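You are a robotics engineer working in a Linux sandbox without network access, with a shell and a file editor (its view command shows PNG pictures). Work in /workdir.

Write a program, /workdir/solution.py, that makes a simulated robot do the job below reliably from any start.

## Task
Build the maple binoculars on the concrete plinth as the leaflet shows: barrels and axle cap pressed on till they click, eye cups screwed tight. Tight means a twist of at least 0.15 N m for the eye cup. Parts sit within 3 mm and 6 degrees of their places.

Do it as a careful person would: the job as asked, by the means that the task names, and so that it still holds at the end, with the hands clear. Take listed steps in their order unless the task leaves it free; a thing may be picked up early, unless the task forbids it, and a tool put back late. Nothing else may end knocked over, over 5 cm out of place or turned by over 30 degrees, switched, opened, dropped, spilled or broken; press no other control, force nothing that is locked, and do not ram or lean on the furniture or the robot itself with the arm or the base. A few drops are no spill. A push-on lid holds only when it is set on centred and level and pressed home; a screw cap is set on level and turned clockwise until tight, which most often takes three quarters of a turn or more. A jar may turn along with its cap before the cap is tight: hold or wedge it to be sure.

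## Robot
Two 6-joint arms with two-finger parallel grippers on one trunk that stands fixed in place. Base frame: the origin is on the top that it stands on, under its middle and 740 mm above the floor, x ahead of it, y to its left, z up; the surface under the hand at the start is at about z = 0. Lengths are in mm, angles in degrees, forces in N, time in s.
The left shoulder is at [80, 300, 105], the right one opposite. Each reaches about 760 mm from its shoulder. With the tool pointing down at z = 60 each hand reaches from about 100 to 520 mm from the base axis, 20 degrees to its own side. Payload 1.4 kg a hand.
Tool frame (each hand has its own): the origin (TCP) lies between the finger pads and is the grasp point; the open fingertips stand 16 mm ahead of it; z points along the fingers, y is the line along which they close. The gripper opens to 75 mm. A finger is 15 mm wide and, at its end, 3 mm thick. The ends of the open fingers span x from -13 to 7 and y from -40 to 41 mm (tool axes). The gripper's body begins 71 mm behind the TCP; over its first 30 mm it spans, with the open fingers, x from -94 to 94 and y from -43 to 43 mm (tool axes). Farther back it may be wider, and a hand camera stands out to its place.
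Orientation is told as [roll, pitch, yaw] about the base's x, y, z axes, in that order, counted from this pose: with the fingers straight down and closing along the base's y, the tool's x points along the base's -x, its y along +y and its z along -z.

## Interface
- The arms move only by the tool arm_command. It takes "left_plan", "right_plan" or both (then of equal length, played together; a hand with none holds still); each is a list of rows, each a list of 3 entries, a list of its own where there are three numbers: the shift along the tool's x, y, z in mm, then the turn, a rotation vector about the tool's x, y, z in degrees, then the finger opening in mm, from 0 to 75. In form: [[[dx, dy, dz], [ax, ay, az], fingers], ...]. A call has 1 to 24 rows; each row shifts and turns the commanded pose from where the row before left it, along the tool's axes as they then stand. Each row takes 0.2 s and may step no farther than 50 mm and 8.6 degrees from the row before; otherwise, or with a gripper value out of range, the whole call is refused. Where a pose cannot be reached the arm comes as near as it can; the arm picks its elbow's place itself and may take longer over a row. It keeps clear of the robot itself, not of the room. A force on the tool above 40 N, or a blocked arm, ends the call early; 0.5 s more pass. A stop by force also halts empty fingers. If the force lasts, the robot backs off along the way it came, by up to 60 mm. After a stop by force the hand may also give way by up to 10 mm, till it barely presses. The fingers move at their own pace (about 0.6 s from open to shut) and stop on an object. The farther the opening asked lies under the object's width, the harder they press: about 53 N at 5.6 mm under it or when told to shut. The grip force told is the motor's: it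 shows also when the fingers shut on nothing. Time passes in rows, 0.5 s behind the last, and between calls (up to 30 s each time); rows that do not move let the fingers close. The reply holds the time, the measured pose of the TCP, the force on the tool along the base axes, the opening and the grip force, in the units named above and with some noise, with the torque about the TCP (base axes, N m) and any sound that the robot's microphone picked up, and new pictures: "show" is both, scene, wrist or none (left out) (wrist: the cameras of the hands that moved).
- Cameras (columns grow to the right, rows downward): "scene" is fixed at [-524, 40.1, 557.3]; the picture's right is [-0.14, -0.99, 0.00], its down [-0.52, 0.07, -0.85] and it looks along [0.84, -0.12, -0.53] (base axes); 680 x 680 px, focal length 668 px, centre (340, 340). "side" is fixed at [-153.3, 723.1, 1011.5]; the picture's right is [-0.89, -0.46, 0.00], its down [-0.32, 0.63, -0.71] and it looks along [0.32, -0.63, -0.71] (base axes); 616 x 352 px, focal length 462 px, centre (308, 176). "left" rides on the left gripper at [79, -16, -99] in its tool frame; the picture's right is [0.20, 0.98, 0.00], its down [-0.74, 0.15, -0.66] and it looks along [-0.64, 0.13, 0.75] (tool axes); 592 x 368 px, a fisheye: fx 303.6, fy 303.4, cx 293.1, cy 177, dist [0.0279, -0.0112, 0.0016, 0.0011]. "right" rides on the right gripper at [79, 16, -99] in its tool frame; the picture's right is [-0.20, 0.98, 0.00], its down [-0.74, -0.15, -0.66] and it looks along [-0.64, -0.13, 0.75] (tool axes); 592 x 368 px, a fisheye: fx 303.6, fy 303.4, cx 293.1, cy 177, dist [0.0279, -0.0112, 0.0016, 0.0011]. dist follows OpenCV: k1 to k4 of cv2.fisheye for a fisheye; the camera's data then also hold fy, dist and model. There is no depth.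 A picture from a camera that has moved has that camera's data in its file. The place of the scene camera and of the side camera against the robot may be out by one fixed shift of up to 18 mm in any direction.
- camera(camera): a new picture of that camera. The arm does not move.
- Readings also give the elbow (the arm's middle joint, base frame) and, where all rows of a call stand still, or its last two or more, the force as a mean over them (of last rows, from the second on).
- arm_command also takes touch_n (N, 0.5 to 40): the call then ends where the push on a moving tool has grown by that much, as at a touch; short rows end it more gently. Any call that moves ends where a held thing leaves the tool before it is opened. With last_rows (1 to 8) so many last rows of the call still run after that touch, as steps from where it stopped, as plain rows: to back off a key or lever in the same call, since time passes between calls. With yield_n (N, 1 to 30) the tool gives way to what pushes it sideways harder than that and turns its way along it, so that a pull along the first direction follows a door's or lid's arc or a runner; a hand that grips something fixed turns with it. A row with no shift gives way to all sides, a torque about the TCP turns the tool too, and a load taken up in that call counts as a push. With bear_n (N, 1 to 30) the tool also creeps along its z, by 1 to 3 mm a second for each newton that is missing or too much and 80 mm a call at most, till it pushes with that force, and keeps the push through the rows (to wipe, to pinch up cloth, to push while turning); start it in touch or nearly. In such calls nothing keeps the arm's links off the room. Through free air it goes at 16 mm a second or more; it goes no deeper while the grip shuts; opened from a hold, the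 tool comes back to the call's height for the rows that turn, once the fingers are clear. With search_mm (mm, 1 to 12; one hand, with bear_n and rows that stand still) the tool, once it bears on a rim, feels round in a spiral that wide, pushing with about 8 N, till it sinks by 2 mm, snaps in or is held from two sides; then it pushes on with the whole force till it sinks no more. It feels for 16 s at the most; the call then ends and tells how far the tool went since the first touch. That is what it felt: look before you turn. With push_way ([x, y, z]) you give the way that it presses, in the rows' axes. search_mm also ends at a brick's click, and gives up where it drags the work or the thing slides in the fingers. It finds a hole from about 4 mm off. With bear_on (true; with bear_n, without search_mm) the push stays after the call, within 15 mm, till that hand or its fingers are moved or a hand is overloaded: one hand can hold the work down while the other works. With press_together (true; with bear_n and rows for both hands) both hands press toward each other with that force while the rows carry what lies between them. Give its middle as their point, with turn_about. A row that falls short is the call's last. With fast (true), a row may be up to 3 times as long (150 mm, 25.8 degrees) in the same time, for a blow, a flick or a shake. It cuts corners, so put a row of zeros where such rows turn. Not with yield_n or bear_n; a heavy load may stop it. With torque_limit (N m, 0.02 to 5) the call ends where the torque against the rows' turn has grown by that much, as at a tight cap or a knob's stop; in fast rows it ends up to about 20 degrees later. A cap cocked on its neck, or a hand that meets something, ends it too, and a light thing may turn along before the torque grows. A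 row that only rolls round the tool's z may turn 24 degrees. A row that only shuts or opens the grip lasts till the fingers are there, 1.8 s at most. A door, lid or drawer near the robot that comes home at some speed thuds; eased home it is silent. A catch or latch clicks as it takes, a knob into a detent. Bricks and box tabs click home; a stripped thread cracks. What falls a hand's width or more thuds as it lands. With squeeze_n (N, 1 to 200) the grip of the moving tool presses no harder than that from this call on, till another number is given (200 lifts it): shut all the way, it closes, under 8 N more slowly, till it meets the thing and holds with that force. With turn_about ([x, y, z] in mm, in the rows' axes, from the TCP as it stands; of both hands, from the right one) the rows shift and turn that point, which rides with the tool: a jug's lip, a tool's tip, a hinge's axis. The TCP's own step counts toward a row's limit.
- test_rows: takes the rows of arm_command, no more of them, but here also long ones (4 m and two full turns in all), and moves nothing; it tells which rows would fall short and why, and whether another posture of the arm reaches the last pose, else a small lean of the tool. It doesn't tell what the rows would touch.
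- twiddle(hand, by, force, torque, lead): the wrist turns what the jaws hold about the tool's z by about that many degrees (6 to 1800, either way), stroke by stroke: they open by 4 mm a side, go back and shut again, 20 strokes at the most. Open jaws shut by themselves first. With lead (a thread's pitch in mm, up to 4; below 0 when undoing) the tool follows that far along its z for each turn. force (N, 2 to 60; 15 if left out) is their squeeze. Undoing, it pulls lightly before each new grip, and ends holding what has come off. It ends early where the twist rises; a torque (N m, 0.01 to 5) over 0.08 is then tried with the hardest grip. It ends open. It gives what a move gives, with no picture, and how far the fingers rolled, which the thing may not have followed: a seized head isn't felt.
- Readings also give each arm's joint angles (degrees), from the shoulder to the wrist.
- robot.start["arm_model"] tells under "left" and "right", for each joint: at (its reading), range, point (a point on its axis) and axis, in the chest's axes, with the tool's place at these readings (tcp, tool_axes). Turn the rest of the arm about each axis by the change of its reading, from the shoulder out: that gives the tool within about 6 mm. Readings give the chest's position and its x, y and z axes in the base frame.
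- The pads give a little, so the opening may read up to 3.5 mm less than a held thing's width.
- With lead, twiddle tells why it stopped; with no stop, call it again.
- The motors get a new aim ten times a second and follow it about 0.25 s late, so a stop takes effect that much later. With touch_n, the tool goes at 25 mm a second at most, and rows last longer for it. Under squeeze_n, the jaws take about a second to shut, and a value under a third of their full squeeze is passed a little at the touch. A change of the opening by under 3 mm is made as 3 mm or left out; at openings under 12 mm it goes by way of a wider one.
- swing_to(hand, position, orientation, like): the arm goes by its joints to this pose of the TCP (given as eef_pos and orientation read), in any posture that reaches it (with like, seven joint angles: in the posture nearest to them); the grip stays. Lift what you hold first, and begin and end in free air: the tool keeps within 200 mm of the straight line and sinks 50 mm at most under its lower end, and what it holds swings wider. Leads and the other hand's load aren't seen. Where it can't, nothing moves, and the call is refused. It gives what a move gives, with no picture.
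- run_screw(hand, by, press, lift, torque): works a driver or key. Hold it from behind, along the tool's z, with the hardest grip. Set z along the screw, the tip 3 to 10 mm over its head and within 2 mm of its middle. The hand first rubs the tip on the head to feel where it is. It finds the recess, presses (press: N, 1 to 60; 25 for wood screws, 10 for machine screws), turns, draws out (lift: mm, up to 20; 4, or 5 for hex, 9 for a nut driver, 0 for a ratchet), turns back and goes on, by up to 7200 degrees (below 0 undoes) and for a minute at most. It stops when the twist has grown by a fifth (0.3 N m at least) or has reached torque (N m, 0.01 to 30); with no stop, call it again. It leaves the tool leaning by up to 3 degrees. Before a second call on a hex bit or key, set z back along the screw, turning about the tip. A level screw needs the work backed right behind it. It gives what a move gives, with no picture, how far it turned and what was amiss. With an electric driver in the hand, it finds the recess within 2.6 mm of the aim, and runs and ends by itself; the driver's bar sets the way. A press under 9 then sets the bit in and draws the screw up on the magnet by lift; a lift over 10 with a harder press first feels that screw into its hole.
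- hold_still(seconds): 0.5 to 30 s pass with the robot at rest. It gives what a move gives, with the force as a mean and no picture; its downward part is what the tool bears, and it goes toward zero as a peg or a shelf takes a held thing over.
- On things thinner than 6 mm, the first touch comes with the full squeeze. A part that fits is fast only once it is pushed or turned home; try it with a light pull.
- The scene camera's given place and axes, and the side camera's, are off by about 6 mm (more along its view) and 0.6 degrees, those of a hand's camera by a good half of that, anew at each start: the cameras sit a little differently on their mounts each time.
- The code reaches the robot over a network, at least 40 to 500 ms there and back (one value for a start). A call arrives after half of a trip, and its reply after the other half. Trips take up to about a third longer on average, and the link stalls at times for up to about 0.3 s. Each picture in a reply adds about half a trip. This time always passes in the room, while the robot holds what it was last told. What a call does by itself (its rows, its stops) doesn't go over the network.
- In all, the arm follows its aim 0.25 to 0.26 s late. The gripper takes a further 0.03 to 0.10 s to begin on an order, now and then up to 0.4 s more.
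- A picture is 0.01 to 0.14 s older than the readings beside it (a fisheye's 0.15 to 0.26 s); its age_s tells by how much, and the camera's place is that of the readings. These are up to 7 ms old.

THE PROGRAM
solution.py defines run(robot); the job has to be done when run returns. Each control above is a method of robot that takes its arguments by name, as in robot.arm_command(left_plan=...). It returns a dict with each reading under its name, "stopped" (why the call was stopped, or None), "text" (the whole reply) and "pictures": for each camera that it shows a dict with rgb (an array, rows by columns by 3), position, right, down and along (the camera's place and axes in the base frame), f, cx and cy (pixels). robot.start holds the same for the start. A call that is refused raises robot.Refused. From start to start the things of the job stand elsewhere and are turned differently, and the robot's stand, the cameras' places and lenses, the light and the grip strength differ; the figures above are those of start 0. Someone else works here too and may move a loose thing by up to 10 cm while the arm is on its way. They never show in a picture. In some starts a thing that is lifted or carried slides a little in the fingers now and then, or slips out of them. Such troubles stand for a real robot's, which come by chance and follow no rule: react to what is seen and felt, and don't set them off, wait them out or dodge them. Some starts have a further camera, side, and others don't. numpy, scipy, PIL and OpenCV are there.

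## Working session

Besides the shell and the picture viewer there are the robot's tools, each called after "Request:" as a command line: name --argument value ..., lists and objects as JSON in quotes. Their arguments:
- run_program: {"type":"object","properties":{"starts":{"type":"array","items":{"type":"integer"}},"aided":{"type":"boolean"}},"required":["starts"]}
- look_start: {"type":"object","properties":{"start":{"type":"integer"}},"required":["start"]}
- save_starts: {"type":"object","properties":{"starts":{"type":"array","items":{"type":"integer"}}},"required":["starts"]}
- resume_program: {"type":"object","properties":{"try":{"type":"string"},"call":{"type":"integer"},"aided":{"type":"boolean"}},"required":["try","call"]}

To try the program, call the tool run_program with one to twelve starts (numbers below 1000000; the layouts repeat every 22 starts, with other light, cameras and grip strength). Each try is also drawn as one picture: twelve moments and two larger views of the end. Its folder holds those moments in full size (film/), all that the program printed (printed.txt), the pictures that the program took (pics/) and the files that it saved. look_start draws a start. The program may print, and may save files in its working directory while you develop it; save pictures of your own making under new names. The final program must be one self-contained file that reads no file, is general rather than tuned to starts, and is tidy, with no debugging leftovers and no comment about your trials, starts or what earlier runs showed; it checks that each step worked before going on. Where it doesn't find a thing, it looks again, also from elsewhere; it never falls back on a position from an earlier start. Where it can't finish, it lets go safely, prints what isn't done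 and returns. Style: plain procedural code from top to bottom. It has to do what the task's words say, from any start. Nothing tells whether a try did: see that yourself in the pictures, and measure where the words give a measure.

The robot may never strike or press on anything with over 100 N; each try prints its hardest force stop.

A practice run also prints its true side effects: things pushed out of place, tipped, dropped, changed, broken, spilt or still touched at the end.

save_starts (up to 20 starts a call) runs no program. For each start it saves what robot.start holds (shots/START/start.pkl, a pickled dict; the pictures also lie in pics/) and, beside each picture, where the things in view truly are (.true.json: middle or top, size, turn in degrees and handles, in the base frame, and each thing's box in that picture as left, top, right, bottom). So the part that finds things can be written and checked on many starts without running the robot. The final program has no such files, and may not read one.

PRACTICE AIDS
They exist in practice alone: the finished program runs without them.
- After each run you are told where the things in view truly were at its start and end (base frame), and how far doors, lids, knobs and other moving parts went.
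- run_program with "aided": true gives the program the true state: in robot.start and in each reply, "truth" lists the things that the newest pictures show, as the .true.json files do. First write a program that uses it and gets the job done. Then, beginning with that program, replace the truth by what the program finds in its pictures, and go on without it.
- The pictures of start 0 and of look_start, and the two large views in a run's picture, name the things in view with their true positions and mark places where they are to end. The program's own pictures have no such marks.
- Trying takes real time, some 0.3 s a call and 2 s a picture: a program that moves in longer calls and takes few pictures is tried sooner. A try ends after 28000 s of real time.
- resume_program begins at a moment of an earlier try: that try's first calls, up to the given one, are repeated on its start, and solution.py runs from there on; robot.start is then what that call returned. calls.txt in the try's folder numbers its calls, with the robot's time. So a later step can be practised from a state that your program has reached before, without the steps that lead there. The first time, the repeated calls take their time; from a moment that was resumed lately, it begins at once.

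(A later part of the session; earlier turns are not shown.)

```bash
cd /workdir; cat src/3_see.py
```

```text
# ---------------------------------------------------------------- pictures

# Log red/green and log blue/green, counted from those of the table top.
COLOURS = {"table": (0, 0), "grey": (0.16, 0.12), "concrete": (0.2, -0.04), "maple": (0.31, -0.13),
           "walnut": (0.52, -0.21), "red": (1.1, 0.02), "blue": (-0.45, 0.6), "brass": (0.42, -0.8),
           "floor": (-0.05, 0.22)}
COLOUR_INDEX = {name: i for i, name in enumerate(list(COLOURS) + ["black"])}


def picture_pose(picture):
    left, _, right = np.linalg.svd(np.array([picture["right"], picture["down"], picture["along"]]).T)
    pose = shift(*picture["position"])
    pose[:3, :3] = left @ right
    return pose


def colour_map(rgb, camera):
    """Names each pixel's colour. The table top is the reference, which takes out the camera's cast."""
    light = np.log(cv2.GaussianBlur(rgb.astype(np.float32), (0, 0), 1.0) + 6)
    red, blue, green = light[..., 0] - light[..., 1], light[..., 2] - light[..., 1], light[..., 1]
    table = (red < -0.07) & (red > -0.35) & (blue < 0.03) & (blue > -0.3) & (green > 3.8)
    if table.mean() > 0.1 or camera not in job.table_colour:
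        job.table_colour[camera] = [np.median(c[table]) if table.any() else usual
                                    for c, usual in ((red, -0.15), (blue, -0.09), (green, 4.6))]
    red, blue, green = (c - own for c, own in zip((red, blue, green), job.table_colour[camera]))
    names = np.argmin([(red - a) ** 2 + (blue - b) ** 2 for a, b in COLOURS.values()], 0).astype(np.uint8)
    names[(names <= COLOUR_INDEX["concrete"]) & (names > 0) & (green < -0.35)] = COLOUR_INDEX["black"]
    names[(names == 0) & (green < -1.1)] = COLOUR_INDEX["black"]
    return names


def new_view(picture, camera):
    rgb = np.asarray(picture["rgb"])
    view = Record(focal=np.array([picture["f"], picture.get("fy", picture["f"])]),
                  centre=np.array([picture["cx"], picture["cy"]]), dist=picture.get("dist"),
                  limit=np.array(rgb.shape[1::-1]) - 1, pose=picture_pose(picture), arm=job.arms.get(camera),
                  tone=cv2.GaussianBlur(np.sqrt(rgb.astype(np.float32) + 6), (0, 0), 0.5),
                  colours=colour_map(rgb, camera), light=job.table_colour[camera][2],
                  hand=np.zeros(rgb.shape[:2], np.uint8), seen={})
    if view.arm:
        view.read = solve(view.arm.base, view.pose @ inv(view.arm.mount)) - GIVE * view.arm.strain
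        view.width = view.arm.width
        for side, piece in HAND_PIECES:
            corners = apply(inv(mount(view.arm)) @ shift(y=side * view.width / 2), piece.corners)
            between = np.linspace(corners[:, None], corners[None], 7).reshape(-1, 3)
            paint(view.hand, project(view, between[between[:, 2] > 1]))
        view.hand = cv2.dilate(view.hand, np.ones((7, 7)))
    return view


def fisheye_gain(view, angle):
    return 1 + np.polyval(list(view.dist)[::-1] + [0], angle ** 2)


def project(view, points):
    """The pixels of points that are given in the camera's axes."""
    if view.dist is None:
        scale = 1 / np.maximum(points[..., 2], 1)
    else:
        off = np.hypot(points[..., 0], points[..., 1]) + 1e-9
        angle = np.arctan2(off, points[..., 2])
        scale = angle * fisheye_gain(view, np.minimum(angle, 1.5)) / off
    return points[..., :2] * scale[..., None] * view.focal + view.centre


def on_level(view, pixels, z):
    """Where the pixels' rays meet the height z; far away for rays that do not go down."""
    flat = (np.asarray(pixels, float) - view.centre) / view.focal
    off = norm(flat, axis=-1, keepdims=True)
    angle = np.arctan(off)
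    if view.dist is not None:
        for _ in range(5):
            angle = off / fisheye_gain(view, angle)
    ray = np.concatenate([unit(flat) * np.sin(angle), np.cos(angle)], -1) @ view.pose[:3, :3].T
    return view.pose[:3, 3] + ray * np.abs(view.pose[2, 3] - z) / np.maximum(-ray[..., 2:], 0.01)


def within(view, pixels, border=0):
    return ((pixels >= border) & (pixels <= view.limit - border)).all(-1)


def sample(image, pixels):
    x, y = (np.clip(pixels[..., i] + 0.5, 0, image.shape[1 - i] - 1).astype(int) for i in (0, 1))
    return image[y, x]


def paint(mask, pixels):
    cv2.fillConvexPoly(mask, cv2.convexHull(np.round(pixels * 8).astype(np.int32)), 1, shift=3)


def silhouette(view, hulls, pose):
    """The mask of a shape at this pose in the camera's axes."""
    mask = np.zeros_like(view.hand)
    for hull in hulls:
        paint(mask, project(view, apply(pose, hull)))
    return mask


# ---------------------------------------------------------------- what a picture should show

def place_camera(view):
    """Updates the view's pose, and how that pose depends on the arm's errors."""
    arm = view.arm
    poses = chain(true_base(arm), view.read + joint_error(arm, view.read))
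    view.pose = poses[6] @ mount(arm)
    joints = jacobian(poses, view.pose[:3, 3])
    view.by_error = np.hstack([lever(view.pose[:3, 3] - true_base(arm)[:3, 3]), joints, joints * loads(view.read),
                               joints, block_diag(poses[6, :3, :3], poses[6, :3, :3])])


def world_pose(part):
    """A held part's pose is kept in the axes of that hand's camera."""
    return tool_pose(part.holder) @ mount(part.holder) @ part.pose if part.holder else part.pose


def seen_pose(view, part):
    return part.pose if part.holder and part.holder is view.arm else inv(view.pose) @ world_pose(part)


def seen_by_state(view, part):
    """How the part's pose in the camera's axes depends on the filter's state."""
    matrix = np.zeros((6, len(job.doubt)))
    if part.holder:
        matrix[:, part.slot] = np.eye(6)
    else:
        axes = block_diag(view.pose[:3, :3].T, view.pose[:3, :3].T)
        matrix[:, part.slot] = axes
        matrix[:, view.arm.slot] = -axes @ lever(part.pose[:3, 3] - view.pose[:3, 3]) @ view.by_error
    return matrix


def edges(form, eye):
    """A shape's rims and the lines where its sides turn away from the eye: points, sharp corners, and tangents."""
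    points, tangents = [], [form.rim_along]
    for layer in form.layers:
        foot, rise, grow = outline(layer, layer.r0), layer.z1 - layer.z0, layer.r1 - layer.r0
        facing = ((eye[:2] - foot) * AROUND).sum(1) > grow / rise * (eye[2] - layer.z0)
        count = int(rise / 2)
        for i in np.flatnonzero(facing != np.roll(facing, 1)):
            along = np.r_[AROUND[i] * grow, rise] / count
            points.append(np.r_[foot[i], layer.z0] + (np.arange(count)[:, None] + 0.5) * along)
            tangents.append(np.tile(along, (count, 1)))
    return np.vstack([form.rim] + points), np.vstack([form.corner] + points), np.vstack(tangents)


def behind_layers(layers, points, eye, margin):
    """Which points the layers, grown by the margin, hide from the eye."""
    way = eye - points
    way[np.abs(way) < 1e-6] = 1e-6
    start = 0.5 / norm(way, axis=1)
    flat = (way[:, :2] ** 2).sum(1)
    hidden = np.zeros(len(points), bool)
    for layer in layers:
        ends = (np.array([[layer.z0 + 0.1], [layer.z1 - 0.1]]) - points[:, 2]) / way[:, 2]
        enter, leave = np.maximum(ends.min(0), start), np.minimum(ends.max(0), 1)
        closest = [((x - points[:, 0]) * way[:, 0] - points[:, 1] * way[:, 1]) / flat for x in {layer.x0, layer.x1}]
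        steps = np.minimum(np.maximum([enter, leave, -points[:, 1] / way[:, 1]] + closest, enter), leave)
        on = points + steps[..., None] * way
        blocked = (enter < leave) & (side_distance(layer, on).min(0) < margin)
        for x, radius in layer.holes:
            blocked &= np.hypot(on[:2, :, 0] - x, on[:2, :, 1]).max(0) > radius - margin
        hidden |= blocked
    return hidden


def behind_hand(arm, width, points):
    """Which points, given in the camera's axes, the hand hides."""
    hidden = np.zeros(len(points), bool)
    for side, piece in HAND_PIECES:
        camera = shift(y=-side * width / 2) @ mount(arm)
        room = 1.0 - piece.faces[:, 3] - piece.faces[:, :3] @ camera[:3, 3]
        rate = points @ camera[:3, :3].T @ piece.faces[:, :3].T + 1e-9
        enter = np.where(rate < 0, room / rate, 0).max(1)
        hidden |= enter < np.where(rate > 0, room / rate, 1).min(1).clip(max=1)
    return hidden


def in_sight(view, part, pose, points):
    """Which points of a part, at this pose in the camera's axes, the picture shows."""
    seen = apply(pose, points)
    keep = within(view, project(view, seen), 4)
    keep[keep] = ~behind_layers(part.form.layers, points[keep], inv(pose)[:3, 3], -0.15)
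    keep[keep] = ~behind_hand(view.arm, view.width, seen[keep])
    middle = apply(pose, part.form.middle)
    for other in job.parts:
        if other is part or not keep.any():
            continue
        other_pose = seen_pose(view, other)
        centre = apply(other_pose, other.form.middle)
        along = np.clip(centre @ middle / (middle @ middle), 0, 1)
        if norm(centre - along * middle) < other.form.size + part.form.size:
            back = inv(other_pose)
            keep[keep] = ~behind_layers(other.form.layers, apply(back, seen[keep]), back[:3, 3], 0.5)
    return keep


def visible_edges(view, part, pose):
    points, corners, tangents = edges(part.form, inv(pose)[:3, 3])
    keep = in_sight(view, part, pose, corners)
    return points[keep], tangents[keep]


# ---------------------------------------------------------------- matching edges

def crossing(view, pose, points, tangents):
    """For edge points: pixel, direction across the edge, length in pixels, and pixels across per step of the pose."""
    seen, along = apply(pose, points), tangents @ pose[:3, :3].T
    normal = unit(np.cross(seen, along))
    pixels, across, ahead = project(view, np.stack([seen, seen + 0.1 * normal, seen + 0.1 * along]))
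    rate = 10 * norm(across - pixels, axis=1)[:, None]
    by_step = rate * np.c_[normal, np.cross(seen - pose[:3, 3], normal) * DEG]
    return pixels, unit(across - pixels), 10 * norm(ahead - pixels, axis=1), by_step


def contrast(tone, pixels, across):
    """How strongly brightness and colour change across the edge at these pixels (points x samples x 2)."""
    along = across[:, None, ::-1] * [1, -1]
    change = 0
    for aside, sign in itertools.product((-0.7, 0.7), (-0.5, 0.5)):
        at = (pixels + aside * along + sign * across[:, None]).astype(np.float32)
        change = change + sign * cv2.remap(tone, at, None, cv2.INTER_LINEAR, borderMode=cv2.BORDER_REPLICATE)
    grey = change.mean(-1, keepdims=True)
    return np.sqrt(grey[..., 0] ** 2 + 2 * ((change - grey) ** 2).sum(-1))


def nearest_edge(view, pixels, across, reach):
    """How far across each point the likeliest edge lies, and how strong it is."""
    offsets = np.arange(-reach - 0.5, reach + 0.51, 0.5)
    strength = contrast(view.tone, pixels[:, None] + across[:, None] * offsets[:, None], across)
    left, here, right = strength[:, :-2], strength[:, 1:-1], strength[:, 2:]
    peaks = here * (here >= left) * (here > right)
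    best = (np.arange(len(pixels)), (peaks * np.exp(-(offsets[1:-1] / reach) ** 2)).argmax(1))
    fine = 0.25 * (left - right)[best] / np.minimum((left - 2 * here + right)[best], -1e-6)
    return offsets[1:-1][best[1]] + np.clip(fine, -0.25, 0.25), peaks[best]


def best_shift(view, pixels, across, doubt, reach):
    """The shift in the picture that lays the edge points best on edges."""
    some = slice(None, None, len(pixels) // 100 + 1)
    shifts = grid(*[np.linspace(-reach, reach, int(min(2 * reach + 1, 51)))] * 2)
    unlikely = ((shifts @ inv(doubt + np.eye(2))) * shifts).sum(1)
    shifts, unlikely = shifts[unlikely < 14], unlikely[unlikely < 14]
    strength = contrast(view.tone, pixels[some, None] + shifts, across[some])
    return shifts[(np.minimum(strength, 0.45).mean(0) * (1 - 0.015 * unlikely)).argmax()]


def match(view, part, pose, doubt, farthest=45):
    """Fits the part's edges to the picture, from a pose in the camera's axes that has this covariance.

    Gives the step from that pose, the picture's evidence as information and pull, and the share of edges found.
    """
    points, tangents = visible_edges(view, part, pose)
    if len(points) < 12:
        return None
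    pixels, across, length, by_step = crossing(view, pose, points, tangents)
    if length.sum() < 30:
        return None
    step, reaches = np.zeros(6), (2.5, 1.5, 1.5)
    loose = np.sqrt(((by_step @ doubt) * by_step).sum(1).max())
    if loose > 1.0:
        middle = apply(pose, points.mean(0))
        moves = (project(view, middle + np.eye(3)) - project(view, middle)).T @ lever(middle - pose[:3, 3])[:3]
        spread_px = moves @ doubt @ moves.T
        found = best_shift(view, pixels, across, spread_px, min(3 * loose, farthest))
        step, reaches = doubt @ moves.T @ inv(spread_px + 0.3 * np.eye(2)) @ found, (4, 3, 2.5, 2, 1.5, 1.5)
    for reach in reaches:
        pixels, across, length, by_step = crossing(view, nudge(pose, step), points, tangents)
        offset, strength = nearest_edge(view, pixels, across, reach)
        weight = np.minimum(length / 3, 1) * np.clip((strength - 0.12) / 0.5, 0, 1) / 0.4 ** 2
        wanted, miss = offset + by_step @ step, offset
        for scale in (reach / 2, reach / 3, reach / 4):
            weighed = by_step.T * weight / (1 + (miss / scale) ** 2)
            information, pull = weighed @ by_step, weighed @ wanted
            step = np.linalg.solve(np.eye(6) + doubt @ information, doubt @ pull)
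            miss = wanted - by_step @ step
    good = (np.abs(miss) < 0.7) & (strength > 0.2)
    return Record(step=step, pose=nudge(pose, step), information=information, pull=pull,
                  share=length[good].sum() / length.sum(), length=length[good].sum())


def colour_share(view, part, pose, colour):
    """The share of the part's open surface that shows this colour."""
    mask = cv2.erode(silhouette(view, part.form.body, pose), np.ones((3, 3))) > view.hand
    return np.mean(view.colours[mask] == COLOUR_INDEX[colour]) if mask.sum() > 15 else np.nan


# ---------------------------------------------------------------- the filter

def correct(by_state, information, pull):
    """One Kalman update of the arms' errors and the parts' poses."""
    shared = job.doubt @ by_state.T
    gain = shared @ inv(np.eye(len(pull)) + information @ by_state @ shared)
    change = gain @ pull
    job.doubt -= gain @ information @ shared.T
    job.doubt = (job.doubt + job.doubt.T) / 2
    for arm in job.arms.values():
        arm.error = arm.error + change[arm.slot]
    for part in job.parts:
        part.pose = nudge(part.pose, change[part.slot])


def set_doubt(slot, spreads):
    job.doubt[slot, :] = job.doubt[:, slot] = 0
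    job.doubt[slot, slot] = np.diag(np.square(spreads))


def looseness(part, spreads):
    """The covariance of a part's pose for these spreads along and about the table's axes."""
    axes = world_pose(part)[:3, :3] @ part.pose[:3, :3].T
    spin = part.pose[:3, 2] * (part.form.period == 0)
    factor = block_diag(axes.T, (np.eye(3) - np.outer(spin, spin)) @ axes.T) * spreads
    return factor @ factor.T


def add_doubt(part, spreads):
    job.doubt[part.slot, part.slot] += looseness(part, spreads)


def reset_doubt(part, spreads):
    set_doubt(part.slot, np.zeros(6))
    add_doubt(part, spreads)


def evidence(view, part, fit):
    """A fit's information and pull, allowing for the bias that blur gives to the edges of small things."""
    ray = apply(fit.pose, part.form.middle)
    pixel = norm(ray) / view.focal[0]
    bias = block_diag(np.eye(3) * (0.05 + 0.2 * pixel) ** 2 + np.outer(ray, ray) * (0.15 * pixel / part.form.size) ** 2,
                      np.eye(3) * (0.3 * pixel / part.form.size / DEG) ** 2)
    damping = inv(np.eye(6) + fit.information @ bias)
    return damping @ fit.information, damping @ fit.pull


def use_fit(view, part, fit):
    correct(seen_by_state(view, part), *evidence(view, part, fit))
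    place_camera(view)
    view.seen[part.number] = fit


def try_part(view, part, farthest=45):
    by_state = seen_by_state(view, part)
    return match(view, part, seen_pose(view, part), by_state @ job.doubt @ by_state.T, farthest)


def in_picture(view, part):
    middle = apply(seen_pose(view, part), part.form.middle)
    return norm(middle) < 40 * part.form.size and within(view, project(view, middle), -300 * part.form.size / norm(middle))


SLIP = [0.7, 0.7, 3, 3, 3, 1]  # how a part may slide in the fingers


def follow_held(view, part):
    """Keeps the pose that a held part had when it was gripped, unless the picture plainly shows that it has slid."""
    own = job.doubt[part.slot, part.slot]
    loose = own + looseness(part, SLIP)
    fit = match(view, part, part.pose, loose)
    if not fit or fit.share < 0.45:
        return
    information, pull = evidence(view, part, fit)
    gains = [pull @ doubt @ np.linalg.solve(np.eye(6) + information @ doubt, pull) for doubt in (own, loose)]
    view.seen[part.number] = fit
    if gains[1] - gains[0] > 12:
        add_doubt(part, SLIP)
        use_fit(view, part, fit)


def try_nearby(view, part, fit):
    """A loose part that fits badly may have been shifted or turned a little. Gives the better fit."""
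    by_state = seen_by_state(view, part)
    spreads, kept = [4, 4, 0, 0, 0, 8], part.pose
    doubt = by_state @ job.doubt @ by_state.T + by_state[:, part.slot] @ looseness(part, spreads) @ by_state[:, part.slot].T
    for angle in (0, -18, 18) if part.form.period else (0,):
        pose = nudge(kept, np.r_[0, 0, 0, 0, 0, angle])
        other = match(view, part, inv(view.pose) @ pose, doubt)
        if other and other.share > max(fit.share + 0.15, 0.65):
            part.pose, fit = pose, other
    if part.pose is not kept:
        add_doubt(part, spreads)
    return fit


def absorb(view):
    """Matches the known parts in a hand's picture, the plainest first. Forgets loose ones that are plainly gone."""
    arm = view.arm
    arm.error[JITTER] = 0
    set_doubt(slice(arm.slot.start + JITTER.start, arm.slot.start + JITTER.stop), ERROR_SPREAD[JITTER])
    place_camera(view)
    view.seen = {}
    if held_by(arm):
        follow_held(view, held_by(arm))
    missed = []
    for part in sorted(job.parts, key=lambda part: norm(seen_pose(view, part)[:3, 3]) / part.form.size):
        if not part.holder and in_picture(view, part):
            fit = try_part(view, part)
            if fit and fit.share < 0.7 and job.surveyed and not part.built:
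                fit = try_nearby(view, part, fit)
            if fit and fit.share > 0.5 and not colour_share(view, part, fit.pose, "table") > 0.6:
                use_fit(view, part, fit)
            elif fit and not part.built:
                missed.append(part)
    for part in missed:
        pose = seen_pose(view, part)
        if job.surveyed and norm(pose[:3, 3]) < 20 * part.form.size and colour_share(view, part, pose, "table") > 0.6:
            forget(part)
```

```bash
cd /workdir; cat src/4_find.py src/5_move.py
```

```text
# ---------------------------------------------------------------- finding parts

def named(name):
    return [part for part in job.parts if part.name == name]


def lacking():
    return [name for name in SHAPES if len(named(name)) < (2 if name in PAIRED else 1)]


def add_part(name, pose):
    number = min(set(range(MOST_PARTS)) - {part.number for part in job.parts})
    part = Record(name=name, form=SHAPES[name], pose=pose, number=number, holder=None, built=False,
                  slot=slice(2 * ERRORS + 6 * number, 2 * ERRORS + 6 * number + 6))
    job.parts.append(part)
    level = 0.15 if slant(pose) < 1 else 1.0
    reset_doubt(part, [40, 40, level, level, level, 10])
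    return part


def known(part):
    return any(other is part for other in job.parts)


def forget(part):
    job.parts[:] = [other for other in job.parts if other is not part]
    set_doubt(part.slot, np.zeros(6))


def rests(name):
    """The poses in which a part is looked for, each with the period of its turn about the vertical."""
    form = SHAPES[name]
    found = [(np.eye(4), form.period)]
    if form.lying and (name == "barrel" or name in job.dropped):
        found.append((shift(z=form.lying[1]) @ turn(1, form.lying[0]), 360))
    return found


def guesses(view, blob, name, blind):
    """The poses of a kind of part that cover a patch of colour best, each with its overlap."""
    form = SHAPES[name]
    rows, columns = np.nonzero(blob)
    centre, to_camera, found = np.array([columns.mean(), rows.mean()]), inv(view.pose), []
    for rest, period in rests(name):
        middle = apply(rest, np.vstack(form.body)).mean(0)
        aim = on_level(view, centre, middle[2])
        if norm(aim - view.pose[:3, 3]) > 30 * form.size:
            continue
        for yaw in range(0, max(period, 1), 12):
            pose = shift(*aim[:2]) @ turn(2, yaw) @ shift(*-middle[:2]) @ rest
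            mask = silhouette(view, form.body, to_camera @ pose)
            moments = cv2.moments(mask & ~blind, True)
            if not 0.5 < moments["m00"] / len(rows) < 2:
                continue
            pose[:3, 3] += aim - on_level(view, np.array([moments["m10"], moments["m01"]]) / moments["m00"], middle[2])
            mask = silhouette(view, form.body, to_camera @ pose)
            whole, mask = cv2.countNonZero(mask), mask & ~blind
            if cv2.countNonZero(mask) > 0.6 * whole:
                found.append((cv2.countNonZero(mask & blob) / cv2.countNonZero(mask | blob), name, pose))
    return sorted(found, key=lambda guess: -guess[0])[:3]


def band_round(mask):
    return cv2.dilate(mask, np.ones((13, 13))) > cv2.dilate(mask, np.ones((7, 7)))


def table_round(view, mask, blind):
    """The share of bare table in a band round a mask."""
    around = band_round(mask) & (blind == 0)
    return np.mean(view.colours[around] == COLOUR_INDEX["table"]) if around.any() else 0


WARM = ("maple", "walnut", "red")


def warm_colour(view, blob):
    """Tells the warm colours apart by a whole patch, since glare makes single pixels look alike."""
    table = view.tone[band_round(blob) & (view.colours == COLOUR_INDEX["table"])]
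    light = 2 * np.log(view.tone[blob > 0] / np.median(table, 0))
    red, green = np.percentile([light[:, 0] - light[:, 1], light[:, 1]], 75, axis=1)
    return "red" if red > 0.78 else "walnut" if red - 0.3 * green > 0.43 else "maple"


def identify(view, blob, colour, blind):
    """Adds the part that a patch of colour shows, if it plainly shows one that is lacking."""
    if all(SHAPES[name].colour != colour for name in lacking()):
        return
    found = [guess for name, form in SHAPES.items() if form.colour == colour
             for guess in guesses(view, blob, name, blind) if guess[0] > 0.6]
    if not any(name in lacking() for _, name, _ in found):
        return
    scored = []
    for overlap, name, pose in found:
        part = add_part(name, pose)
        fit = try_part(view, part, farthest=3)
        forget(part)
        if fit and fit.share > 0.55:
            scored.append((overlap + fit.share, name, view.pose @ fit.pose, pose, fit))
    if not scored:
        return
    score, name, _, pose, fit = max(scored, key=lambda entry: entry[0])
    rival = max([entry[0] for entry in scored if entry[1] != name], default=0)
    on_table = table_round(view, silhouette(view, SHAPES[name].body, fit.pose), blind) > 0.55
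    if name in lacking() and on_table and score > 1.35 and score > rival + 0.12:
        use_fit(view, add_part(name, pose), fit)


def patches(view):
    """The patches of colour that stand alone on the table and may be lacking parts, and where nothing can be told."""
    blind = view.hand.copy()
    for thing in job.parts + job.leaflet:
        if in_picture(view, thing):
            blind |= cv2.dilate(silhouette(view, thing.form.hulls, seen_pose(view, thing)), np.ones((5, 5)))
    found = []
    for colours in sorted({WARM if SHAPES[name].colour in WARM else (SHAPES[name].colour,) for name in lacking()}):
        mask = np.isin(view.colours, [COLOUR_INDEX[colour] for colour in colours]).astype(np.uint8) & ~blind
        mask = cv2.morphologyEx(mask, cv2.MORPH_OPEN, np.ones((3, 3)))
        for contour in cv2.findContours(mask, cv2.RETR_EXTERNAL, cv2.CHAIN_APPROX_SIMPLE)[0]:
            if within(view, contour[:, 0], 1).mean() > 0.8:
                blob = cv2.drawContours(np.zeros_like(blind), [contour], 0, 1, -1)
                if table_round(view, blob, blind) > 0.4:
                    colour = warm_colour(view, blob) if colours is WARM else colours[0]
                    found.append(Record(area=cv2.countNonZero(blob), colour=colour, blob=blob, pixel=contour.mean(0)[0]))
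    return sorted(found, key=lambda patch: -patch.area), blind


def discover(view):
    """Looks in a hand's picture for the parts that are not known yet, the large patches first."""
    found, blind = patches(view)
    for patch in found:
        if patch.area > 60:
            identify(view, patch.blob, patch.colour, blind)


# ---------------------------------------------------------------- keeping clear

BOARD_WIDTH, BOARD_LENGTH, BOARD_LEAN = 422, 303, 30
BOARD = shape("grey", [solid(0, BOARD_LENGTH + 4, 1, x=(0, 30), y=BOARD_WIDTH / 2)])
STAND = shape("grey", [solid(0, 60, 1, x=(40, 192), y=BOARD_WIDTH / 2), solid(60, 200, 1, x=(120, 192), y=BOARD_WIDTH / 2)])
POST = shape("grey", [solid(0, 40, 54), solid(40, 90, 44)])
POLE = shape("grey", [solid(0, 600, 30)])
ARM_BASE = shape("grey", [solid(0, 6, 5, x=(-45, 45), y=100), solid(6, 150, 50)])
OWN_CIRCLE = 300  # no wall stands this near to an arm's base
TALLEST_PART = 78
ROOM = 14  # kept round the hand and what it carries on their way


def fixture(form, pose):
    return Record(form=form, pose=pose, holder=None, built=True)


def held_by(arm):
    return next((part for part in job.parts if part.holder is arm), None)


def arm_balls(arm, joints, opening, laden=True):
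    """Centres, radii, and the number of those that go with the hand, for an array of postures."""
    poses = chain(true_base(arm), joints)
    hand = arm.balls[:, :4] + np.outer(arm.balls[:, 4], [0, opening / 2, 0, 0])
    part = held_by(arm)
    if part and laden:
        hand = np.vstack([hand, np.c_[apply(mount(arm) @ part.pose, part.form.balls[:, :3]), part.form.balls[:, 3]]])
    groups = [(6, hand)] + list(LINK_BALLS.items())
    return (np.concatenate([apply(poses[:, link], balls[:, :3]) for link, balls in groups], 1),
            np.concatenate([balls[:, 3] for _, balls in groups]), len(hand))


def clearance(arm, joints, opening, ignore=(), laden=True):
    """For each posture, the least room between the arm and all else; 40 stands for plenty."""
    centres, radii, in_hand = arm_balls(arm, joints, opening, laden)
    room = np.minimum(centres[..., 2] - radii + np.where(radii < 6, 8, 0), 40)
    to_wall = (job.walls[:, 2] - centres[..., :2] @ job.walls[:, :2].T).min(-1)
    room = np.minimum(room, np.maximum(to_wall, OWN_CIRCLE - norm(centres[..., :2] - arm.base[:2, 3], axis=-1)) - radii)
    own = centres[:, :in_hand, None] - centres[:, None, in_hand:in_hand + len(LINK_BALLS[1]):2]
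    room[:, :in_hand] = np.minimum(room[:, :in_hand], norm(own, axis=-1).min(-1) - radii[:in_hand] - 45)
    squares = (centres ** 2).sum(-1)
    for thing in job.parts + job.fixtures + job.leaflet + job.planned:
        if thing.holder or any(thing is other for other in ignore):
            continue
        middle = apply(thing.pose, thing.form.middle)
        near = squares - 2 * centres @ middle + middle @ middle < (thing.form.size + radii + 30) ** 2
        if thing.form is ARM_BASE and norm(thing.pose[:3, 3] - arm.base[:3, 3]) < 1:
            near[:, in_hand:] = False
        if near.any():
            distance = distance_to(thing.form.layers, apply(inv(thing.pose), centres[near]))
            radius = radii[np.nonzero(near)[1]]
            room[near] = np.minimum(room[near], distance - radius - (0 if thing.built else np.minimum(radius / 2, 5)))
    other = other_arm(arm)
    far, far_radii, _ = arm_balls(other, other.rest[None], 75, False)
    far, far_radii, big = far[0, far_radii > 3], far_radii[far_radii > 3], radii > 3
    apart = np.sqrt(np.abs(squares[:, big, None] - 2 * centres[:, big] @ far.T + (far ** 2).sum(1))) - far_radii
    room[:, big] = np.minimum(room[:, big], apart.min(-1) - radii[big] - 40)
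    return room.min(1)


def lowest(arm, joints):
    """For each posture, the height of the lowest point of the hand and what it carries."""
    centres, radii, in_hand = arm_balls(arm, joints, 75)
    return (centres[:, :in_hand, 2] - radii[:in_hand]).min(1)


def other_arm(arm):
    return next(other for other in job.arms.values() if other is not arm)


STRIDE = np.array([3.5, 3.5, 3.5, 6, 6, 7.5])  # degrees of each joint for a row


def between(start, end, pace=1.0):
    """The postures from start (left out) to end, at most pace strides apart."""
    count = int(np.abs((end - start) / STRIDE).max() / pace) + 1
    return np.linspace(start, end, count + 1)[1:]


def route(arm, start, goal, opening):
    """Postures that lead from start to goal without touching anything, above the loose parts where the ends allow."""
    at_ends = clearance(arm, np.array([start, goal]), opening)
    floor = min(TALLEST_PART + 5, lowest(arm, np.array([start, goal])).min() - 5)

    def clear(a, b):
        for pace in (2, 0.35):
            path = between(a, b, pace)
            off_ends = [np.abs((path - end) / STRIDE).max(1) for end in (start, goal)]
            need = np.min([np.full(len(path), ROOM)] + [room - 2 + off for room, off in zip(at_ends, off_ends)], 0)
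            if lowest(arm, path).min() < floor or (clearance(arm, path, opening) < need).any():
                return False
        return True

    if clear(start, goal):
        return [goal]
    leaving, arriving = [], []
    for scatter in (1, 2, 4, 7):
        share = job.random.uniform(-0.1, 1.1, (150, 1)).clip(0, 1)
        stops = start + share * (goal - start) + scatter * (
            job.random.normal(size=(150, 6)) * [3, 5, 5, 6, 5, 8] + [0, -5, 0, 0, 0, 0])
        stops = stops[(slack(arm, stops) > 4) & (lowest(arm, stops) > floor)]
        stops = stops[clearance(arm, stops, opening) > ROOM + 5] if len(stops) else stops
        for stop in sorted(stops, key=lambda s: norm((s - start) / STRIDE) + norm((s - goal) / STRIDE))[:25]:
            from_start, to_goal = clear(start, stop), clear(stop, goal)
            if from_start and to_goal:
                return [stop, goal]
            leaving += [stop] * from_start
            arriving += [stop] * to_goal
        pairs = sorted(itertools.product(leaving, arriving), key=lambda pair: norm((pair[0] - pair[1]) / STRIDE))
        for first, second in pairs[:25]:
            if clear(first, second):
                return [first, second, goal]
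    raise Trouble(f"the {arm.name} arm finds no free way")


# ---------------------------------------------------------------- moving

# A joint with friction trails its command by LAG when it goes down (first row) or up, and cannot be led
# by less than a few tenths of a degree. A short pulse beyond KICK moves it by smaller steps.
LAG = np.array([[-0.6, -0.6, -0.6, -1.35, -1.15, -0.9], [0.6, 0.4, 0.4, 1.3, 1.15, 0.9]])
KICK = np.array([0.85, 0.85, 0.85, 1.6, 1.6, 1.1])
DRAG = np.array([0, 0.14, 0.14, 0, 0, 0])  # added to both for each N m of load
KICK_YIELD = 0.45  # degrees of movement for each degree of pulse
JOINTS = np.arange(6)


def take_readings(reply):
    """Follows the joint readings, less the give of the links. Pictures set them more finely."""
    for arm in job.arms.values():
        angles = np.delete(reply[arm.name + "_joint angles"], 2) - [0, 0, 0, 0, 90, 0]
        angles[[0, 4, 5]] *= -np.sign(arm.base[1, 3])
        arm.strain = np.zeros(6) if arm.aim is None else arm.aim - angles
        arm.read = arm.read + (angles - GIVE * arm.strain) - arm.told
        arm.told, arm.width = angles - GIVE * arm.strain, reply[arm.name + "_gripper_width"]
    return reply


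def anchor(arm):
    """Rows count from the commanded pose, which is unknown after a stop: this sets it where the arm stands."""
    pose = chain(arm.base, arm.read)[6]
    level = pose @ DOWN
    angles = [np.arctan2(level[2, 1], level[2, 2]), -np.arcsin(level[2, 0]), np.arctan2(level[1, 0], level[0, 0])]
    arm.aim = arm.read.copy()
    take_readings(job.robot.swing_to(hand=arm.name, position=pose[:3, 3].tolist(),
                                     orientation=(np.array(angles) / DEG).tolist()))


def command(arm, aims, **options):
    """Plays commanded joint angles as rows. Gives the reply; where it ended early, arm.aim is None."""
    if arm.aim is None:
        anchor(arm)
    aims = list(np.clip(aims, LOWEST + 0.2, HIGHEST - 0.2))
    poses = [chain(arm.base, arm.aim)[6]]
    for start, end in zip([arm.aim] + aims, aims):
        step = gap(poses[-1], chain(arm.base, end)[6])
        count = int(max(norm(step[:3]) / 44, norm(step[3:]) / 8)) + 1
        poses += list(chain(arm.base, np.linspace(start, end, count + 1)[1:])[:, 6])
    steps = [inv(a) @ b for a, b in zip(poses, poses[1:])]
    rows = [[step[:3, 3].tolist(), rotvec(step).tolist(), arm.opening] for step in steps]
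    arm.aim = aims[-1]
    for first in range(0, len(rows), 24):
        reply = job.robot.arm_command(**{arm.name + "_plan": rows[first:first + 24]}, **options)
        if reply["stopped"] or any("out of reach" in key for key in reply):
            arm.aim = None
            break
    return take_readings(reply)


def rest_aim(arm, joints):
    """The command under which the joints stand unstrained in this true posture."""
    return joints - joint_error(arm, joints - arm.error[ZERO]) + arm.lag.mean(0)


def friction(arm, joints):
    """How far a command has to lead each joint to keep it moving."""
    return np.ptp(arm.lag, axis=0) / 2 + DRAG * np.abs(loads(joints))


def leading(arm, path):
    """The commands that lead the joints through true postures, and the way that each joint went last."""
    before, way, aims = posture(arm), np.zeros(6), []
    for point in path:
        moving = np.abs(point - before) > 0.02
        way, before = np.where(moving, np.sign(point - before), way), np.where(moving, point, before)
        aims.append(rest_aim(arm, before) + way * friction(arm, before))
    return aims, way


def drive(arm, path, **options):
    """Moves through true postures and eases off at the end."""
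    aims, way = leading(arm, path)
    command(arm, aims + aims[-1:] * 2 + [rest_aim(arm, path[-1])], **options)
    return way


def free_move(arm, path):
    """A move that meets nothing, and so shows how far the joints lag."""
    way = drive(arm, path)
    if arm.aim is None:
        raise Trouble(f"the {arm.name} arm was stopped on its way")
    arm.lag[(way > 0).astype(int), JOINTS] += 0.3 * np.abs(way) * np.clip(path[-1] - posture(arm), -0.5, 0.5)


def travel(arm, goal):
    path, start = [], posture(arm)
    for stop in route(arm, start, goal, max(arm.width, 0 if held_by(arm) else arm.opening)):
        ease = np.linspace(0, 1, int(1.3 * len(between(start, stop))) + 2)[1:, None]
        path += list(start + (stop - start) * (1 - np.cos(np.pi * ease)) / 2)
        start = stop
    free_move(arm, path)


def glide(arm, joints, point, goal, pace):
    """Postures, pace mm apart, that take a point of the hand (a pose in the tool's axes) straight to a goal.

    Where a joint is at its limit, the hand leans instead.
    """
    base, weights, path = true_base(arm), np.array([1, 1, 1, 0.7, 0.7, 0.7]), []
    low, high = LOWEST + 1.7 + arm.error[ZERO], HIGHEST - 1.7 + arm.error[ZERO]
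    start = chain(base, joints)[6] @ point
    step = gap(start, goal)
    for share in np.linspace(0, 1, int(max(norm(step[:3]), 2 * norm(step[3:])) / pace) + 2)[1:]:
        for _ in range(4):
            poses = chain(base, joints)
            now = poses[6] @ point
            miss = gap(now, nudge(start, share * step)) * weights
            rates = jacobian(poses, now[:3, 3]) * weights[:, None]
            for _ in range(2):
                change = np.linalg.solve(rates.T @ rates + 0.05 * np.eye(6), rates.T @ miss)
                rates = rates * ~(((joints >= high) & (change > 0)) | ((joints <= low) & (change < 0)))
            joints = np.clip(joints + np.clip(change, -5, 5), low, high)
        path.append(joints)


def inch(arm, change):
    """A small step of some joints."""
    read, start, way = arm.read, posture(arm), np.sign(change)
    end = rest_aim(arm, start + change)
    if np.abs(change).max() > 0.8:
        drive(arm, [start + change * (np.abs(change) > 0.4)])
        return
    rows = (way > 0).astype(int), JOINTS
    pulse = way * (arm.kick[rows] + DRAG * np.abs(loads(start))) + change / KICK_YIELD
    command(arm, [rest_aim(arm, start) + pulse, end, end])
    arm.read = np.where((way == 0) & (np.abs(arm.read - read) < 0.15), read, arm.read)
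    short = np.clip(way * (start + change - posture(arm)), -0.3, 0.3)
    arm.kick[rows] = np.clip(arm.kick[rows] + 0.5 * short / KICK_YIELD, KICK - 0.7, KICK + 0.9)


JOINT_SETS = grid(*[(0, 1)] * 6)[1:]


def amend(arm, now, goal, weights):
    """Inches a pose that goes with the hand towards its goal, by the set of joints that promises most."""
    miss = weights @ gap(now, goal)
    rates = weights @ jacobian(chain(true_base(arm), posture(arm)), now[:3, 3])
    used = rates * JOINT_SETS[:, None]
    changes = np.linalg.solve(used.transpose(0, 2, 1) @ used + 0.1 * np.eye(6), (miss @ used)[..., None])[..., 0]
    scatter = (0.06 * JOINT_SETS + 0.2 * np.minimum(np.abs(changes), 0.6)) * norm(rates, axis=0)
    beyond = slack(arm, posture(arm) + changes) < min(1.7, slack(arm, posture(arm)) - 0.01)
    caution = 1 if norm(miss) < 2.5 else 0.3
    inch(arm, changes[np.argmin(norm(miss - changes @ rates.T, axis=1) ** 2 + caution * norm(scatter, axis=1) ** 2 + 100 * beyond)])


def settle(arm, point, goal, weights, tries=6):
    """Inches a point of the hand (a pose in the tool's axes) to its goal. Gives the weighted miss that is left."""
    for attempt in range(tries + 1):
        now = tool_pose(arm) @ point
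        miss = norm(weights @ gap(now, goal))
        if miss < 1 or attempt == tries:
            return miss
        amend(arm, now, goal, weights)


def set_fingers(arm, opening, squeeze=200):
    arm.opening = float(np.clip(opening, 0, 75))
    return command(arm, [rest_aim(arm, posture(arm))], squeeze_n=squeeze)


def look(arm):
    """Takes a picture with the hand's camera and learns all that it shows."""
    view = new_view(job.robot.camera(camera=arm.name)["pictures"][arm.name], arm.name)
    arm.read = view.read
    absorb(view)
    if lacking():
        discover(view)
    return view
```

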